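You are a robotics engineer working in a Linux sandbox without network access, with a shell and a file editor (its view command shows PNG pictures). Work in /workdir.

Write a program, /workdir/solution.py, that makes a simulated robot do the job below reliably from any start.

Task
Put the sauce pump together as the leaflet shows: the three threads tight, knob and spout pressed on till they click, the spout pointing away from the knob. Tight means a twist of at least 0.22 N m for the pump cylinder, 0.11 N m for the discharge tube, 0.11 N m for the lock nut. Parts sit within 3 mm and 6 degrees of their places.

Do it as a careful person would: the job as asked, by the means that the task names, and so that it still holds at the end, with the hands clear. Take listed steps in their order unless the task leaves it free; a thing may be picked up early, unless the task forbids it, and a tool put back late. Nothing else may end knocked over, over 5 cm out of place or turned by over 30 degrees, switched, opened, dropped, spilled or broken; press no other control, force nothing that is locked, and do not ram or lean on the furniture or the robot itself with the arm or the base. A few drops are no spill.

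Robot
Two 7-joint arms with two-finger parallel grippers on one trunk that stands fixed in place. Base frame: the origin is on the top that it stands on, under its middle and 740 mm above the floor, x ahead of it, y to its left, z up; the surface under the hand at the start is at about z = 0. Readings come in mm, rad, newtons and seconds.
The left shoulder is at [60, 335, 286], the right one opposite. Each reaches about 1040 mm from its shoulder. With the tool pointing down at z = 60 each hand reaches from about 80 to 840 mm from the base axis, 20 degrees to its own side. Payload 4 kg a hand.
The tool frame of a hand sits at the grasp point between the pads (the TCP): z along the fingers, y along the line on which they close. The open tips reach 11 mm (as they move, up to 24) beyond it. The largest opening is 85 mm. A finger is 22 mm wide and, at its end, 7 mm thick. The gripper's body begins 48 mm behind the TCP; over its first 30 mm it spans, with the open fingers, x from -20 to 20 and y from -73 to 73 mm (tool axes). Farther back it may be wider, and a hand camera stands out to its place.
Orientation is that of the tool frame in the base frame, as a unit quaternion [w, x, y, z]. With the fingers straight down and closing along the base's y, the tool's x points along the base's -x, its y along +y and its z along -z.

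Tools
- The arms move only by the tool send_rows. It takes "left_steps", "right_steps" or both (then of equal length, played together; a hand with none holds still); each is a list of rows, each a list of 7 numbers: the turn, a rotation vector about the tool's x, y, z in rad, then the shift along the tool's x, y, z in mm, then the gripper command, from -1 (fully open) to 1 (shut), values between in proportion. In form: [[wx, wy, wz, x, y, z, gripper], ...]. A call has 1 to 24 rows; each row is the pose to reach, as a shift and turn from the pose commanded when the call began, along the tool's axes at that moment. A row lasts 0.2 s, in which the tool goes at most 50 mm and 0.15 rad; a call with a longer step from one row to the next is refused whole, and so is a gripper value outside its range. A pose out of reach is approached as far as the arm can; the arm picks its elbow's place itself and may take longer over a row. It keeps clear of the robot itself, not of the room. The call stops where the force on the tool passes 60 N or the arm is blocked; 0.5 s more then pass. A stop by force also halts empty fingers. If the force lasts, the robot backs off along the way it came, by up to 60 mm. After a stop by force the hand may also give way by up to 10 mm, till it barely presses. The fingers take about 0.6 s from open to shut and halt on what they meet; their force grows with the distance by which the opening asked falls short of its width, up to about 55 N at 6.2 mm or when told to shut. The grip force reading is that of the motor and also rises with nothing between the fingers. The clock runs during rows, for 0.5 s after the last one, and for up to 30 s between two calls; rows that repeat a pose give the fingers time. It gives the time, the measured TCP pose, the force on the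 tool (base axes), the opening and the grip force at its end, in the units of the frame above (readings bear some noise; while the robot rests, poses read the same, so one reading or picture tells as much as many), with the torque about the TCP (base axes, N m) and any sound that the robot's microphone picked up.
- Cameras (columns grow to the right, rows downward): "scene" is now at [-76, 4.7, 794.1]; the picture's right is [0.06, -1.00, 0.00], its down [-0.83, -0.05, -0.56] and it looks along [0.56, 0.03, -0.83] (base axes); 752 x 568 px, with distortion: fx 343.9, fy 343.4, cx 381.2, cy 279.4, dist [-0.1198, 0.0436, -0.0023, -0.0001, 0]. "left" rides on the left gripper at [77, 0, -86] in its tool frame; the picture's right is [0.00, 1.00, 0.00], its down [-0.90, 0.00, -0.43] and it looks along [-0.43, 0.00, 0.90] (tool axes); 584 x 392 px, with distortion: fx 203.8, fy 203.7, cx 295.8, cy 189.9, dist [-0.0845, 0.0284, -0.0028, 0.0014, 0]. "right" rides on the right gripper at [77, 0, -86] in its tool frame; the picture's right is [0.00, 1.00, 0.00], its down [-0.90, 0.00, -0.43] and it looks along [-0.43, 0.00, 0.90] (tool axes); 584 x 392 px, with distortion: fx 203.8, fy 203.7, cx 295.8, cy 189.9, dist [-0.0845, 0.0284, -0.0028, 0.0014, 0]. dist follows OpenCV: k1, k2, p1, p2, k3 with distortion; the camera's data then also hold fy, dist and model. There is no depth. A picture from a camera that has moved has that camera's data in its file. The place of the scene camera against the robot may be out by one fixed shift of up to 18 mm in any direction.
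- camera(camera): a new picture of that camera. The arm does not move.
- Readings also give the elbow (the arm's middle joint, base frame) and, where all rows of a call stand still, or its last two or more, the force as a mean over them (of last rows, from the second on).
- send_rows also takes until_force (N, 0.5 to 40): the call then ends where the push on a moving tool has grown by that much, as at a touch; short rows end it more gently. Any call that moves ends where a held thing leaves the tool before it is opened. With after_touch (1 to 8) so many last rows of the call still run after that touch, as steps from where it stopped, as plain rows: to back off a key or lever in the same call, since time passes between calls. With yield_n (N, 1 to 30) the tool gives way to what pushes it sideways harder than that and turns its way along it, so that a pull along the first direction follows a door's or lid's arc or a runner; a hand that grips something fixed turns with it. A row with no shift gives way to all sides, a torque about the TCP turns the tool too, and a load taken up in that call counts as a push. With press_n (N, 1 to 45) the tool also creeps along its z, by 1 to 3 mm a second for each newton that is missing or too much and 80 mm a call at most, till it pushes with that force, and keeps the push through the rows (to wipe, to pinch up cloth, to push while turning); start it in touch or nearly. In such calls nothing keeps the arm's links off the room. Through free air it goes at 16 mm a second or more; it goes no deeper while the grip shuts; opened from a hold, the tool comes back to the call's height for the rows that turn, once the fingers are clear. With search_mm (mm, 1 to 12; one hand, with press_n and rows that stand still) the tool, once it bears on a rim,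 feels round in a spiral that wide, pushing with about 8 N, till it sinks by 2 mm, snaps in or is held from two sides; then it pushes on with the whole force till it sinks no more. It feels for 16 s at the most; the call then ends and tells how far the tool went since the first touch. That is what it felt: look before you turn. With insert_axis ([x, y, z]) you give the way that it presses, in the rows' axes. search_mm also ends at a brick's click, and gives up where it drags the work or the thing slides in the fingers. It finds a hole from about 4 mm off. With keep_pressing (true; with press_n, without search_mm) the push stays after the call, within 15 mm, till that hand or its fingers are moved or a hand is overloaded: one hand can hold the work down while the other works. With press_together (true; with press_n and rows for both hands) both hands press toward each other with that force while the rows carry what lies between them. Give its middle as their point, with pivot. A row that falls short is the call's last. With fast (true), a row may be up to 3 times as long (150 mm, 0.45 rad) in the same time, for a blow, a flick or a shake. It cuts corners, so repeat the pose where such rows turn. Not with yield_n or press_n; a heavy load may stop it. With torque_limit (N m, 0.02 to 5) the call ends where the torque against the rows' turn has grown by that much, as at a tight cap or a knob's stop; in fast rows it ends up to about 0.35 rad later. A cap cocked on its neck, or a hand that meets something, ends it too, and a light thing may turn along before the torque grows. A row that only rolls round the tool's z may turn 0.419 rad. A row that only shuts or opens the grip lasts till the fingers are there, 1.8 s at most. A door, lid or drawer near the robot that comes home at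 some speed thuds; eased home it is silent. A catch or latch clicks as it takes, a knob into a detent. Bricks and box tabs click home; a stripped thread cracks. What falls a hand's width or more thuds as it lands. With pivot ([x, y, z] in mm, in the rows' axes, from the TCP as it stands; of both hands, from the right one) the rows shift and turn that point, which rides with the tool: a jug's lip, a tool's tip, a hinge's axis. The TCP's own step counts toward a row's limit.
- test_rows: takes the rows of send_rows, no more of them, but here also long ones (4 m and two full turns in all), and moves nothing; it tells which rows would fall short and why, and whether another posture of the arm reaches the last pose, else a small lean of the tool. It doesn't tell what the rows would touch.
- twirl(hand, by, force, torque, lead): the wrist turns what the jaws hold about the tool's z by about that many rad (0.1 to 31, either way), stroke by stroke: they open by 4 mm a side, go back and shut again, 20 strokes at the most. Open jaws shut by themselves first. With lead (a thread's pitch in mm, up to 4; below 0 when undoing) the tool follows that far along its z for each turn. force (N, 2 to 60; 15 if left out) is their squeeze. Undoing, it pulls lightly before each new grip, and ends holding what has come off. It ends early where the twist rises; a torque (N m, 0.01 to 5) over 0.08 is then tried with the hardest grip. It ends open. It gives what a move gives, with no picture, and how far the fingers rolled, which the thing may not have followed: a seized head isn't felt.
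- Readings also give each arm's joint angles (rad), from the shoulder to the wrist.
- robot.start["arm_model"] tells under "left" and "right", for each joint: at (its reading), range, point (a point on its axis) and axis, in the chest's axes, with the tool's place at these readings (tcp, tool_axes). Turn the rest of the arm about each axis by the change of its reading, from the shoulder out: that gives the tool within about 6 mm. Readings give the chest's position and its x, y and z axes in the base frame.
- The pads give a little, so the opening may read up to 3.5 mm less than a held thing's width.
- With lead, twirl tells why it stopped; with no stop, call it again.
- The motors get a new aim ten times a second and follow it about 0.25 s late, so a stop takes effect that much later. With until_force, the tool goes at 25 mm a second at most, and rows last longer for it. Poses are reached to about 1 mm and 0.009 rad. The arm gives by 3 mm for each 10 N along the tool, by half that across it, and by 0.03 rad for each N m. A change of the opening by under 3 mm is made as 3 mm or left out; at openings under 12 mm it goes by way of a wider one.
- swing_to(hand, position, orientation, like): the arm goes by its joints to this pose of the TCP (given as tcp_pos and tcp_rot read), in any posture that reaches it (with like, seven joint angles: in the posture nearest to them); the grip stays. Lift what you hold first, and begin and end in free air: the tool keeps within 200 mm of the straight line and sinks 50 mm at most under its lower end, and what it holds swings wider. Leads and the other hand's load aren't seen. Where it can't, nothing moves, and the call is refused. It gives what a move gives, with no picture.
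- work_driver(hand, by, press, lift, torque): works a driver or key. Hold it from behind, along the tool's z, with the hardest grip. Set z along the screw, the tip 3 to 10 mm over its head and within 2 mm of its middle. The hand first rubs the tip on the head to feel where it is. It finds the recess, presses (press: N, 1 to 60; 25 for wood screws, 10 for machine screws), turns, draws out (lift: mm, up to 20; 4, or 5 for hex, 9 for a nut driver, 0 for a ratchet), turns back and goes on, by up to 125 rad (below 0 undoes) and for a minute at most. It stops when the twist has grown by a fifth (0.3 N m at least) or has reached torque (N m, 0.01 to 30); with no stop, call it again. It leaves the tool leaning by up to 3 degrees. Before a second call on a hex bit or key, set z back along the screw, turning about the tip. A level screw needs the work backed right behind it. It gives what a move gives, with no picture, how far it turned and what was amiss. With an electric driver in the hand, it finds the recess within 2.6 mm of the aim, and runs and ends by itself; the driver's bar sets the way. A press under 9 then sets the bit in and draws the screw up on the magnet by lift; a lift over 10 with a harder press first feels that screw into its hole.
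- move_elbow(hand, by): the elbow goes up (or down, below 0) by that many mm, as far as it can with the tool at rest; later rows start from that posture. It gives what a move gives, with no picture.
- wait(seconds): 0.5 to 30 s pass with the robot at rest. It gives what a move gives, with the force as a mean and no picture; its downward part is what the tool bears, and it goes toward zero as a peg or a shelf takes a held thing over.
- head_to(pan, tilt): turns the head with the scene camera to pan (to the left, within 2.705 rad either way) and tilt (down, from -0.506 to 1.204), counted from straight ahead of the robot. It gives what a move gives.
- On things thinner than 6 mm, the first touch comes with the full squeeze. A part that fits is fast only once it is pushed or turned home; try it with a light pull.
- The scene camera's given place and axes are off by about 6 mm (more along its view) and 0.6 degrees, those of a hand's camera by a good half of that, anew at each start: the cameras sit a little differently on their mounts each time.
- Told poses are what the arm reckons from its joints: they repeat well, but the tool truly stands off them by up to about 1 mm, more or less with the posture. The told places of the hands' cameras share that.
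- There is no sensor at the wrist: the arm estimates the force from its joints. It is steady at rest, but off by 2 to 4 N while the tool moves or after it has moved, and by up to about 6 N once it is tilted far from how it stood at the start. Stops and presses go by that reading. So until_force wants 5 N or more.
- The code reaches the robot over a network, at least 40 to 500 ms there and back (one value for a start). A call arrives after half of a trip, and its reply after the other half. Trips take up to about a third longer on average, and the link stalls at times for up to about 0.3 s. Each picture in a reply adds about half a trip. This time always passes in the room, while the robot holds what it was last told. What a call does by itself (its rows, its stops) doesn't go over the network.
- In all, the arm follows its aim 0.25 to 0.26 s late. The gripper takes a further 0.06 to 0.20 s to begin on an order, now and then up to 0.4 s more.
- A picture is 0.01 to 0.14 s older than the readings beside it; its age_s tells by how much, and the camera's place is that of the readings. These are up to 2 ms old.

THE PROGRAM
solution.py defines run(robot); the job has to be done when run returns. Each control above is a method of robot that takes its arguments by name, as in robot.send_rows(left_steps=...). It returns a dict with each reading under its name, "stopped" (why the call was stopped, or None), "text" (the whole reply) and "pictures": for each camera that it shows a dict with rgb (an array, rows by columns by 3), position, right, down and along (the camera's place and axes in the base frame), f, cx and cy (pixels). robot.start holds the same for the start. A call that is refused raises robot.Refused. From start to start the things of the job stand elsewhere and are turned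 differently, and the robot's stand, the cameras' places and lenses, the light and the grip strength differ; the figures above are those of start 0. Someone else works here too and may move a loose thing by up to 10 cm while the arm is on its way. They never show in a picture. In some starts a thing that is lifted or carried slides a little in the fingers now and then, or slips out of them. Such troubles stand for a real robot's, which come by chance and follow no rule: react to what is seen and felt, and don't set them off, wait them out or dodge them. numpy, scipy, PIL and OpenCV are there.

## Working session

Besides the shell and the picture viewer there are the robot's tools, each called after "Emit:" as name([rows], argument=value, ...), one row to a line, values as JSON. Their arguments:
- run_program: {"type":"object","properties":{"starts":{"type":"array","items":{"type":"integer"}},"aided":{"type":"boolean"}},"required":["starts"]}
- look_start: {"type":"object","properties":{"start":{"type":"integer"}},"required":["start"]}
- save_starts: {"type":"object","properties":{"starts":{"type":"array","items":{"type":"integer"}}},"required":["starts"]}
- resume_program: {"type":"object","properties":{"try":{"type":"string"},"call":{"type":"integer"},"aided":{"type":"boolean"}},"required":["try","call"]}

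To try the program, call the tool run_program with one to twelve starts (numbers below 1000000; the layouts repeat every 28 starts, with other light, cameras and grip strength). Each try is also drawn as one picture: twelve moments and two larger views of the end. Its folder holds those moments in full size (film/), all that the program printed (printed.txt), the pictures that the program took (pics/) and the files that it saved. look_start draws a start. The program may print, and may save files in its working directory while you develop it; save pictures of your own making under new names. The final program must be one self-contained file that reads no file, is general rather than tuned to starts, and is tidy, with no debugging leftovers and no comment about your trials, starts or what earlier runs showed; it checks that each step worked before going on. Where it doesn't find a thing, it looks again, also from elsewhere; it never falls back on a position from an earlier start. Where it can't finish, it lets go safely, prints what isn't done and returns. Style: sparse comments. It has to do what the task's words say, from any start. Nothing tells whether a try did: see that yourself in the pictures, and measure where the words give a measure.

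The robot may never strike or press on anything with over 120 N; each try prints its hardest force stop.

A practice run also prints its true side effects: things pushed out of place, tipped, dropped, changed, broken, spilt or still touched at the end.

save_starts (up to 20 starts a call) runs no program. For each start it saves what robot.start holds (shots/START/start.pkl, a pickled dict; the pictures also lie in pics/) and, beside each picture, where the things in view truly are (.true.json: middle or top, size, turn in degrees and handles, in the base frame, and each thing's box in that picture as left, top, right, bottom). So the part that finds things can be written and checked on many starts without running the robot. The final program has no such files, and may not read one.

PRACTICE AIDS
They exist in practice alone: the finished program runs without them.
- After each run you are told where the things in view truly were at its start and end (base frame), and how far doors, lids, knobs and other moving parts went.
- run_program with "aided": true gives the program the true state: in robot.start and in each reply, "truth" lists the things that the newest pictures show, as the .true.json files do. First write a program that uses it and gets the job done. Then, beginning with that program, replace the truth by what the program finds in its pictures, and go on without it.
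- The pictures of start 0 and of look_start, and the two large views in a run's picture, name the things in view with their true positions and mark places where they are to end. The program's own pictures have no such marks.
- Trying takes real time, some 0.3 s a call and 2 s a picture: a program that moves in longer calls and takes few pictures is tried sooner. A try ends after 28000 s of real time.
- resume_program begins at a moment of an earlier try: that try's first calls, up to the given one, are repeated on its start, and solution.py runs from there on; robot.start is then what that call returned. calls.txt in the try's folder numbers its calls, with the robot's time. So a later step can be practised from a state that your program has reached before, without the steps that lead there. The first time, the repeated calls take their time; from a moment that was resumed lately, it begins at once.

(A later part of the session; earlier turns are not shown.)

```bash
cd /workdir && ls && wc -l src/*.py exp/*.py && cat src/k_steps.py
```

```text
build.py
cal.py
dv.py
e1.py
e1_old.pkl
e2.pkl
e2.py
e3.py
e4.py
e50.py
e51.py
e52.py
e_.py
ed.py
ev.py
exp
lg.sh
lib.py
m.txt
mk
mk.py
mock.py
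off.py
pics
runs
shots
solution.py
src
src_bak_046
src_bak_047
src_bak_048
src_bak_049
src_bak_055
start0
t1.py
t10.py
t11.py
t12.py
t2.py
t3.py
t4.py
t5.py
t6.py
t7.py
t8.py
t9.py
t_17.py
t_24.py
t_26.py
t_26b.py
t_a.py
t_c.py
t_cal.py
t_e1.py
t_e2.py
t_e3.py
t_g.py
t_g2.py
t_m.py
t_n.py
t_p.py
t_pr.py
t_s.py
t_sp.py
t_v.py
th.py
tr.py
truths.json
up.py
v
    81 src/a_base.py
    77 src/b_kin.py
   111 src/c_collide.py
   242 src/d_arm.py
   118 src/e_shapes.py
   247 src/f_vision.py
   200 src/g_parts.py
   193 src/h_search.py
   213 src/i_bench.py
   283 src/j_handling.py
   519 src/k_steps.py
   188 exp/dev.py
    17 exp/e1.py
    50 exp/e2.py
    28 exp/e3.py
    67 exp/e4.py
    36 exp/explore_lib.py
     9 exp/x1.py
    15 exp/x2.py
     4 exp/x3.py
    10 exp/x4.py
    49 exp/x5.py
    23 exp/x6.py
  2780 total
TURN, STEP = 2 * np.pi, 0.045
BOSS_TOP, PLATE_TOP, CYLINDER_TOP, TUBE_TOP, ROD_TOP = 38.0, 121.0, 116.0, 161.0, 218.5
NUDGES = 1.1 * np.array([(0, 0, 0), (1, 0, 0), (-1, 0, 0), (0, 1, 0), (0, -1, 0), (2, 0, 0), (-2, 0, 0),
                         (1, 1, 0), (-1, -1, 0), (1, -1, 0), (-1, 1, 0), (3, 0, 0), (-3, 0, 0)])

# needed: the least twist. press: the push that keeps the pump still. more: steps turned on once it feels tight.
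Thread = namedtuple("Thread", "pitch turns needed press more")
CYLINDER_THREAD, TUBE_THREAD = Thread(2.0, 3, 0.22, 16.0, 2), Thread(2.0, 3, 0.11, 12.0, 10)
NUT_THREAD = Thread(1.5, 6, 0.11, 0.0, 0)  # under a push the fingers would slide down and drag the plate


def rolls(T, angle, step):
    return [T @ roll(a) for a in np.linspace(0, angle, int(abs(angle) / step) + 2)[1:]]


def about_tube(angle):
    return motion(np.r_[0, 0, 0, angle * UP], SMALL_PORT * EX)


def yaw(T):
    return rotvec(T[:3, :3])[2]


def rolled(before, after):
    return (yaw(inverse(before) @ after) + 0.1) % TURN - 0.1


class Assembler(Handler):
    """Mounts the parts. The pump's frame lies under the body's middle, with x toward the small port."""

    def mounted(self):
        return [part for part in self.parts.values() if part.seat is not None]

    def pump(self, *unseen):
        """The shape of the pump so far. Unseen parts only hide the rest."""
        return sum((Shape(solids=p.solids(p.seat)) if p in unseen else p.shape.moved(p.seat) for p in self.mounted()), Shape())

    def place_pump(self, T):
        for part in self.mounted():
            part.T = T @ part.seat

    def clutter(self):
        return [solid for part in self.loose() if part.T is not None for solid in part.solids()]

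    def sight_pump(self, views):
        """Measures where the pump stands. Gives how far that is from where it was thought to be."""
        shape, before, clutter = self.pump(), self.body.T, self.clutter()

        def best(starts):
            T, _ = max((fit(shape, T, views, freedom((4, 4, 0), (0, 0, 0.05)), clutter, tries=200) for T in starts),
                       key=lambda f: f[1])
            return fit(shape, T, views, freedom((1, 1, 0), (0, 0, 0.01)), clutter)

        def around(T):
            return [T] + [T @ motion(np.r_[0, 0, 0, 0, 0, turn], u * EX) for turn in (-0.1, -0.25, 0.12) for u in (BIG_PORT, SMALL_PORT)]

        T, self.support = best(around(before))
        if self.support < 0.48:
            middle = apply(inverse(self.board), before[:3, 3])[:2]
            finds = Search(views, self.board, self.fixtures + clutter, middle - 130, middle + 130).proposals(self.body, 3)
            far, support = best([T] + [F @ roll(turn) for F in finds for turn in (0, np.pi)])
            far, support = best(around(far))
            if support > max(self.support + 0.08, 0.35):
                T, self.support = far, support
        if self.plate.seat is not None:  # it may have swung about the tube
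            fits = [fit(self.pump(self.plate), T @ about_tube(turn), views, freedom((1.5, 1.5, 0), (0, 0, 0.02)), clutter)
                    for turn in (0.0, 0.08, 0.16, 0.25)]
            T, self.support = fits[np.argmax([support - 0.015 * k for k, (_, support) in enumerate(fits)])]
        self.place_pump(T)
        return gap(before, T)[0]

    def hover(self, arm, seat, mouth):
        """Pictures of the held part and the mouth that it is to enter; the last one is taken as the hand will stand."""
        part = arm.part
        aside = -EX * (np.hypot(*part.skin[:, :2].T).max() + 8) if part.round else EY * np.copysign(52, arm.held[1, 0])
        for _ in range(3):
            T = shifted(self.body.T @ seat, UP * (mouth - seat[2, 3]))
            tool = self.tool_for(arm, T)
            views = self.study(arm, shifted(tool, 18 * UP), T[:3, 3], [tool], aside)
            if not views:
                raise Trouble(f"the {arm.name} hand can't get at the pump")
            self.check_grip(arm)
            if self.sight_pump(views) < 8:
                return views
        raise Trouble("the pump's place is uncertain")

    def sight_mouth(self, views, u, mouth):
        """How far the mouth seems off its place; the rod can lean."""
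        near = self.pump().around(np.array([u, 0, mouth]), 30.0)
        T, support = fit(near, self.body.T, views, freedom((1.2, 1.2, 0)), self.clutter())
        return (T[:3, 3] - self.body.T[:3, 3]) * (support > 0.3)

    def probe(self, arm, entry, depth):
        """Lowers the held part gently from just over the entry pose. Gives how far it got below that."""
        stopped = arm.move(arm.aimed_at(shifted(entry, 2.0 * UP)), shift=2.5, until_force=7.0)
        if not stopped:
            arm.settle(shifted(entry, 2.0 * UP), 0.25, 4)
            stopped = arm.move(shifted(arm.aim, -UP * (min(depth, 4.0) + 3.5)), shift=1.2, until_force=5.5)
        if not stopped and depth > 4:
            arm.move(shifted(arm.aim, -UP * (depth - 4)), shift=3.0, until_force=7.0)
        return entry[2, 3] - arm.T[2, 3]

    def feel_in(self, arm, entry, depth, needed, nudges, confirm=None):
        """Tries the entry pose and spots round it till the held part goes in as far as needed. Else it ends over the entry."""
        level = axes_from(UP, np.cross(entry[:3, 1], UP))
        for nudge in nudges:
            sunk = self.probe(arm, shifted(entry, level @ nudge), depth)
            if sunk > needed and (done := confirm(arm) if confirm else True):
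                return done
            if not arm.touched and sunk < 1.0 and depth > 3:
                arm.held, entry, arm.touched = shifted(arm.held, arm.T[2, :3] * sunk), shifted(entry, -sunk * UP), True
            arm.move(shifted(arm.T, UP * max(entry[2, 3] + 3 - arm.T[2, 3], 3.0)), shift=8.0)
            self.check_grip(arm)
            if 3.5 < sunk <= needed:  # it may have moved in the fingers
                break
        return False

    def check_hold(self, arm, views):
        """Measures the held part; asks for a new grip if it has swung round or can't be made out."""
        part, before = arm.part, arm.held
        faint = self.measure_held(arm, views) < 0.36 * part.usual and self.doubted.count(part.name) < 2
        if faint or gap(before, arm.held)[1] > 0.15:
            self.doubted.append(part.name)
            raise Trouble(f"the {part.name} does not sit in the fingers as it should")

    def insert(self, arm, seat, mouth, depth, confirm=None):
        """Lowers the held part till its end is `depth` past the mouth, or till it stops well inside."""
        needed = min(depth - 5.5 if confirm else 0.6 * depth, 14.0)
        for nudges in (NUDGES[:5], NUDGES, 1.6 * NUDGES):
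            views = self.hover(arm, seat, mouth)
            self.check_hold(arm, views)
            off = self.sight_mouth(views, seat[0, 3], mouth)
            entry = shifted(self.tool_for(arm, self.body.T @ seat), UP * (mouth - seat[2, 3]) + off)
            arm.move(shifted(entry, 14 * UP), shift=15.0)
            if done := self.feel_in(arm, entry, depth, needed, nudges, confirm):
                return done
            arm.move(shifted(arm.aim, 17 * UP), shift=8.0)
        raise Trouble(f"the {arm.part.name} would not go into its place")

    def turning_room(self, arm, solids):
        """How far the open hand can roll back and forth."""
        angles = np.arange(0, 6.5, 0.1)
        spheres, room = hand_spheres(min(FULLY_OPEN, arm.gripped + 9)), []
        for sign in (-1, 1):
            path = np.array([arm.T @ roll(sign * a) for a in angles])
            q, reached = arm.track(path)
            blocked = ~reached
            for space, least in ((clearance(carried(spheres, path), solids), 4.0), (clearance(arm.links(q), solids), 25.0),
                                 (100 * arm.kin.margin(q), 25.0)):
                blocked |= space < min(least, space[0] - 0.5)
            room.append(angles[max(np.argmax(np.r_[blocked, True]) - 1, 0)])
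        return room

    def holds_fast(self, arm):
        """Tries the held part with a light pull."""
        arm.move(shifted(arm.T, UP))
        rest, height, force = arm.aim, arm.T[2, 3], arm.force[2]
        arm.move(shifted(rest, 4 * UP), shift=1.5)
        pull = (force - arm.force[2] + 2.5 * (height + 4 - arm.T[2, 3])) / 2
        arm.move(shifted(rest, -UP), shift=1.5)
        return pull > 3.0

    def turn(self, arm, angle, press, **options):
        """Turns the held part, pressing the pump onto the board meanwhile. Tells whether the twist stopped it."""
        pressing = {"press_n": press, "keep_pressing": True} if press else {}
        return arm.send(rolls(arm.aim, angle, 0.25), **pressing, **options)

    def ease_off(self, arm):
        arm.move(shifted(arm.aim, UP * max(0.0, arm.force[2]) / 2.8), shift=4.0)

    def start_thread(self, arm, height, mouth):
        """Gives the part a first turn. Tells by how much, if the thread, which begins at that height, has taken it."""
        if arm.part.plain and height - (arm.T @ arm.held)[2, 3] > 1.0:
            arm.move(shifted(arm.aim, -3 * UP), shift=1.2, until_force=5.5)
            if height - (arm.T @ arm.held)[2, 3] > 3.5:
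                arm.move(shifted(arm.T, UP * (mouth - height + 20)), shift=6.0)
                raise Reversed(f"the {arm.part.name} slid over its thread")
        angle = float(np.clip(self.turning_room(arm, self.solids())[1] - 0.1, 0.3, 2.0))
        self.turn(arm, angle, 14.0, torque_limit=0.35)
        self.ease_off(arm)
        return angle * self.holds_fast(arm)

    def grip_anew(self, arm, place, solids):
        """Opens, rolls back and grips again. Gives the angle that the hand can turn from there."""
        arm.grip(arm.gripped + 9)
        arm.aim = arm.T
        upright = pose(place, axes_from(-UP, arm.T[:3, 0]))
        arm.move(shifted(upright, 3 * UP))
        arm.lift_elbow(40.0)
        back, forth = self.turning_room(arm, solids)
        back = min(back, max(0.0, 5.9 - forth), 3.2)
        arm.send(rolls(arm.aim, -back, 0.4))
        arm.move(arm.aimed_at(upright @ roll(-back)))
        arm.settle(upright @ roll(-back), 0.6, 2)
        arm.grip(0.0)
        if abs(arm.width - arm.gripped) > 3:
            raise Trouble(f"the fingers have lost the {arm.part.name}")
        return back + forth

    def follow(self, arm, T, spread):
        """Measures anew the pose of the pump, which may turn along with the held part."""
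        free = spread * freedom((0.5, 0.5, 0), (0, 0, 0.03))
        return fit(self.pump(self.plate), T, [arm.picture()], free, self.clutter(), apply(inverse(T), arm.T[:3, 3]))[0]

    def tighten(self, arm, thread, steps, enough):
        """Turns on by small steps. Tells whether it came tight: the twist, which reads noisily, has surely become
        enough, or the whole pump is seen to turn."""
        twists, turns, tight, T = [], [], False, self.follow(arm, self.body.T, 3.0)
        while len(twists) < steps:
            self.turn(arm, STEP, thread.press)
            twists.append(arm.reading("torque")[2])
            before, T = T, self.follow(arm, T, 1.0)
            turns.append(min(yaw(inverse(T) @ before), 0.8 * STEP))
            if sum(turns[-3:]) > 1.3 * STEP:
                return True
            if not tight and any(np.mean(twists[-n:]) > enough + 0.04 + 0.22 / np.sqrt(n) for n in range(2, len(twists) + 1)):
                tight, steps = True, len(twists) + thread.more
        return tight

    def screw(self, arm, thread, turned):
        """Turns the held part down its thread, stroke by stroke, till it is tight."""
        others, idle, stops = self.solids(), [0.08], 0
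        top = np.r_[(arm.T @ arm.held)[:2, 3], arm.T[2, 3] + 1]
        for _ in range(50):
            room = self.grip_anew(arm, top - UP * thread.pitch * min(turned, thread.turns), others)
            start, left, tight = arm.T, (thread.turns - turned) * TURN, False
            if left > 0.6 and stops < 2:
                stopped = self.turn(arm, min(room - 0.1, left - 0.4, 5.9), thread.press, torque_limit=0.35)
                stops = stops + 1 if stopped or arm.reading("torque")[2] > 0.33 else 0
                idle += [] if stops else [arm.reading("torque")[2]]
            else:
                steps, stops = min(max(int(room / STEP) - 2 - thread.more, 8), 14 if left > 0.6 else 45), 0
                tight = self.tighten(arm, thread, steps, max(thread.needed, 0.2 * (left > 1)) + np.median(idle))
            turned += rolled(start, arm.T) / TURN
            if thread.press:
                self.ease_off(arm)
            if tight:
                return
            if turned > thread.turns + 1.5:
                break
        raise Trouble(f"the {arm.part.name} did not come tight")

    def clicked(self):
        return any(re.search("click|snap", sound) for sound in self.heard)

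    def push(self, arm, lowest, limit):
        """Pushes straight down by small steps till something clicks, or to the height or the force given."""
        start = arm.T[:2, 3]
        while arm.T[2, 3] > lowest and arm.force[2] < limit and not self.clicked():
            if arm.move(shifted(arm.aim, np.r_[0.7 * (start - arm.T[:2, 3]), -2.0]), shift=1.0):
                break
        self.ease_off(arm)

    def press_home(self, part):
        """Presses the knob down with the finger tips, or the spout in a grip on its pipe, which also lines that up."""
        width, spot = (0.0, UP * part.height) if part.round else (11.8, np.array([4.0, 0.0, 33.0]))
        tools = np.array([part.T @ pose(spot + UP * finger_reach(width), rot(UP * turn) @ TOOL_DOWN)
                          for turn in (SPINS if part.round else (0, np.pi))])
        tools = tools[clearance(carried(hand_spheres(30.0), tools), self.things(part)) > 3]
        costs = np.array([arm.effort(tools, self.solids()) for arm in self.arms.values()])
        if not np.isfinite(costs).any():
            raise Trouble(f"no hand can press the {part.name}")
        hand, k = np.unravel_index(costs.argmin(), costs.shape)
        arm, tool = self.arms[HANDS[hand]], tools[k]
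        self.make_way(arm)
        arm.grip(30.0)
        arm.travel(shifted(tool, 50 * UP), self.solids(), [tool])
        ready = shifted(tool, 20 * UP * part.round)
        if not arm.move(arm.aimed_at(ready), shift=8.0, until_force=9.0):
            arm.settle(ready)
            arm.grip(0.0)
            if part.round:
                arm.move(shifted(arm.aim, -22 * UP), shift=2.0, until_force=7.0)
            self.push(arm, tool[2, 3] - (4 if part.round else 12), 53.0)
        arm.grip(30.0)
        arm.move(shifted(arm.T, 50 * UP))
        self.last = arm

    def pick(self, part, u, z):
        """Fetches the part. Gives the arm and the seat on the pump, spun to suit that hand."""
        arm, seat = self.fetch(part, self.body.T @ pose((u, 0, z)))
        return arm, pose((u, 0, z), self.body.T[:3, :3].T @ seat[:3, :3])

    def take_hold(self, part, turn=0.0):
        """Grips a part that is on the pump, so that it can be turned by that much."""
        off = self.inspect(part)[1]
        part.T = shifted(part.T, UP * max(0.0, off[2, 3] - 1)) @ roll(0.0 if part.round else yaw(off))
        plan = self.plan(part, part.grasps(True), [(part.T @ roll(turn), 0.0)])[1]
        if not plan:
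            raise Trouble(f"no hand can take the {part.name}")
        arm, way, part.T, _ = plan
        self.make_way(arm)
        self.close_on(arm, part, way)
        part.seat = None
        return arm

    def swivel(self, part, turn):
        """Turns the plate or the spout about the discharge tube."""
        seat, arm = part.seat, self.take_hold(part, turn)
        try:
            arm.move(self.body.T @ about_tube(turn) @ inverse(self.body.T) @ arm.aim, turn=0.02)
        finally:
            self.release(arm, seat[0, 3], seat[2, 3])

    def release(self, arm, u, z):
        part, self.last = arm.part, arm
        self.let_go(arm)
        part.seat = pose((u, 0, z))
        self.released.add(part.name)
        self.place_pump(self.body.T)

    def inspect(self, part):
        """Looks at a part on the pump. Tells whether it is there, and gives its pose as seen from its seat."""
        top, arm = apply(part.T, UP * part.height), self.last
        self.make_way(arm)
        views = self.study(arm, pose(top + 45 * UP, axes_from(-UP, arm.T[:3, 0])), top, aside=(15 if part is self.plate else -25) * EX)
        seat = part.seat
        if part is not self.plate:
            part.seat, part.T = None, None
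        self.sight_pump(views)
        others, found = self.things(part), []
        free = freedom((0.6, 0.6, 1.5), 0.02) if part.round else freedom((1.2, 1.2, 1.5), (0.02, 0.02, 0.08))
        for rise in (0.0, 4.0, 9.0, -10.0)[:3 + (part.name == "second collar")]:
            for turn in (0.0,) if part.round else (0.0, -0.12, -0.25) if part is self.plate else SPINS:
                T, support = fit(part.shape, shifted(self.body.T @ about_tube(turn) @ seat, rise * UP), views, free, others,
                                 UP * part.height / 2, part.layer, 150)
                found.append((support / part.usual - 0.01 * max(rise, 0) - 0.05 * (turn != 0), T))
        likeness, T = max(found, key=lambda f: f[0])
        likeness = max((likeness + tint(part, T, views, others)) / 2, 0.0 if isinstance(part, Ball) else likeness)
        part.seat = seat
        self.place_pump(self.body.T)
        off = inverse(part.T) @ T
        self.likeness = likeness
        return likeness > ALIKE and off[2, 3] > -6, off

    def drop_in(self, part, u, z, mouth, low=None):
        """Lowers a part to its seat, or to `low` where the fingers can go no deeper."""
        if part.seat is None:
            arm, seat = self.pick(part, u, low or z)
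            self.insert(arm, seat, mouth, mouth - seat[2, 3] - 1.5 * bool(low))
            self.release(arm, u, z)
        self.check(part)

    def steer_down(self, part, u, z, mouth, low):
        """Takes a part down the rod, then steers it over the tube (the plate) or into the plate's hole (the bush)."""
        if part.seat is None:
            arm, seat = self.pick(part, u, low)
            self.insert(arm, seat if part.round else about_tube(0.02) @ seat, ROD_TOP, ROD_TOP - mouth - 9)
        else:
            arm = self.take_hold(part)
            arm.move(shifted(arm.T, UP * max(4.0, self.body.T[2, 3] + mouth + 4 - (arm.T @ arm.held)[2, 3])), shift=4.0)
        T = arm.T @ arm.held
        place = np.r_[T[:2, 3], self.body.T[2, 3] + mouth]
        if part.round:
            plate = self.plate
            seen, _ = fit(plate.shape, plate.T, [arm.picture()], freedom((1, 1, 0), (0, 0, 0.015)), self.things(plate))
            place = apply(seen, (u, 0, plate.height))
        depth = mouth - low
        entered = self.feel_in(arm, self.tool_for(arm, pose(place, T[:3, :3])), depth, min(0.6 * depth, 3.5), NUDGES)
        self.release(arm, u, z)
        if self.check(part)[2, 3] > 2.2 or not entered:
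            raise Trouble(f"the {part.name} would not go down to its seat")

    def screw_on(self, part, u, z, mouth, thread):
        if part.seat is None:
            arm, seat = self.pick(part, u, z + thread.pitch * thread.turns)
            start = seat[2, 3]
            turned = self.insert(arm, seat, mouth, mouth - start + 1, lambda _: self.start_thread(arm, start, mouth)) / TURN
        else:
            arm, turned = self.take_hold(part), 0.0
        try:
            self.screw(arm, thread, turned)
        finally:
            self.release(arm, u, z)
        self.check(part)

    def press_on(self, part, u, z, mouth):
        if part.seat is None:
            arm, seat = self.pick(part, u, z)
            self.heard.clear()
            self.insert(arm, seat, mouth, 6.0 if part.round else 9.0)
            if part.round:
                self.push(arm, self.tool_for(arm, self.body.T @ seat)[2, 3] - 3, 26.0)
            self.release(arm, u, z)
        for presses in range(4):
            askew = self.straighten(part)
            if self.clicked() or presses == 3:
                break
            self.press_home(part)
        if not self.clicked():
            self.unsure.append(f"no click was heard from the {part.name}")
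        if abs(askew) > 0.1:
            self.unsure.append(f"the {part.name} seems to point {np.degrees(abs(askew)):.0f} degrees aside")

    def straighten(self, part):
        """Checks a part on the pump and, if it is the spout and still loose, turns it roughly away from the knob."""
        for _ in range(9):
            askew = yaw(self.check(part)) * (not part.round)
            if abs(askew) < 0.3 or self.clicked():
                return askew
            self.swivel(part, -np.clip(askew, -0.5, 0.5))
        raise Trouble(f"the {part.name} would not point the right way")

    def true_plate(self, low, high, margin):
        """Measures how far the plate's big hole lies beside the rod. Tells whether it had to be turned into that range."""
        plate, turned = self.plate, False
        for tries_left in (2, 1, 0):
            there, off = self.inspect(plate)
            if not there:
                break
            plate.seat = plate.seat @ pose(off[:3, 3] * (1, 1, 0)) @ roll(yaw(off))
            self.place_pump(self.body.T)
            aside = apply(plate.seat, BIG_PORT * EX)[1]
            if low < aside < high or not tries_left:
                break
            self.swivel(plate, (aside - np.clip(aside, low + margin, high - margin)) / (SMALL_PORT - BIG_PORT))
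            turned = True
        return turned

    def lay_plate(self, part, *how):
        """The lock nut will take the plate round a little, so it is laid a little the other way."""
        self.steer_down(part, *how)
        self.true_plate(-2.9, -0.9, 1.0)

    def lock_plate(self, part, *how):
        if not self.locked:
            self.screw_on(part, *how)
            self.locked = True
        if self.true_plate(-2.3, 2.3, 1.3):
            self.unsure.append("the plate had to be turned after it was locked, which may have eased the discharge tube")

    def steps(self):
        """The leaflet's steps: part, means, place along the pump, height of the seat, and what the means needs."""
        return [("white ball", self.drop_in, BIG_PORT, 26.0, BOSS_TOP, 35.5),
                ("blue ball", self.drop_in, SMALL_PORT, 26.0, BOSS_TOP, 35.5),
                ("seal", self.drop_in, BIG_PORT, 26.0, BOSS_TOP, 33.5),
                ("cylinder", self.screw_on, BIG_PORT, 31.0, BOSS_TOP, CYLINDER_THREAD),
                ("discharge tube", self.screw_on, SMALL_PORT, 26.0, BOSS_TOP, TUBE_THREAD),
                ("plunger", self.drop_in, BIG_PORT, 50.0, CYLINDER_TOP),
                ("bridge plate", self.lay_plate, 0.0, 116.0, TUBE_TOP, 116.0),
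                ("lock nut", self.lock_plate, SMALL_PORT, 121.0, TUBE_TOP, NUT_THREAD),
                ("guide bush", self.steer_down, BIG_PORT, 116.0, PLATE_TOP, 118.5),
                ("first collar", self.drop_in, BIG_PORT, 131.0, ROD_TOP, 153.0),
                ("second collar", self.drop_in, BIG_PORT, 141.0, ROD_TOP, 153.0),
                ("spring", self.drop_in, BIG_PORT, 151.0, ROD_TOP, 153.0),
                ("washer", self.drop_in, BIG_PORT, 201.0, ROD_TOP, 204.0),
                ("knob", self.press_on, BIG_PORT, 208.5, ROD_TOP),
                ("spout", self.press_on, SMALL_PORT, 143.0, TUBE_TOP)]

    def check(self, part):
        """Makes sure that a part let go on the pump is there and has not fallen elsewhere. Gives its pose from its seat."""
        there, off = self.inspect(part)
        if not there:
            near, part.seat, part.T = part.centre * (1, 1, 0), None, None
            self.locate(part, near)
            raise Trouble(f"the {part.name} is not on the pump")
        return off

    def look_for_dropped(self, arm, u, z):
        part = arm.part
        near = apply(arm.T @ arm.held, part.middle) * (1, 1, 0)
        if norm(near[:2] - apply(self.body.T, (u, 0, 0))[:2]) < 30:
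            self.release(arm, u, z)
            self.heard.clear()
            self.check(part)
        else:
            self.let_go(arm)
            part.T = None
            self.locate(part, near)

    def carry_out(self, name, step, u, z, *how):
        part, trouble = self.parts[name], None
        for _ in range(8):
            try:
                for arm in self.arms.values():
                    if arm.part and isinstance(trouble, Dropped):
                        self.look_for_dropped(arm, u, z)
                    elif arm.part:
                        self.set_aside(arm)
                if isinstance(trouble, Missing) and part.name in self.released:
                    self.unsure.append(f"the {name} is hard to see on the pump, though it lies nowhere else")
                    part.seat = pose((u, 0, z))
                    return self.place_pump(self.body.T)
                if isinstance(trouble, Reversed):
                    part.T, part.sided = part.end_over_end(part.T), True
                elif trouble and not isinstance(trouble, Dropped) and part.seat is None and part.T is not None:
                    self.look_again(part)
                return step(part, u, z, *how)
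            except (Trouble, Dropped, self.robot.Refused) as raised:
                trouble = raised
                print(f"{name}: {trouble}")
        raise Trouble(f"the {name} could not be mounted")

    def stand_clear(self):
        for arm in self.arms.values():
            try:
                if arm.part:
                    self.set_aside(arm)
            except (Trouble, Dropped, self.robot.Refused):
                self.let_go(arm)
            try:
                arm.travel(PARKING[arm.name], self.solids())
            except (Trouble, self.robot.Refused) as trouble:
                print(trouble)


def run(robot):
    bench = Assembler(robot)
    steps = bench.steps()
    try:
        bench.get_bearings()
        while steps:
            bench.carry_out(*steps[0])
            steps.pop(0)
        print(f"All steps are done, but {'; '.join(bench.unsure)}." if bench.unsure else "The pump is put together.")
    except (Trouble, robot.Refused, ValueError, IndexError) as trouble:
        print(f"Stopped: {trouble}. Not done: {', '.join(step[0] for step in steps)}.")
    if bench.fixtures:
        bench.stand_clear()
```

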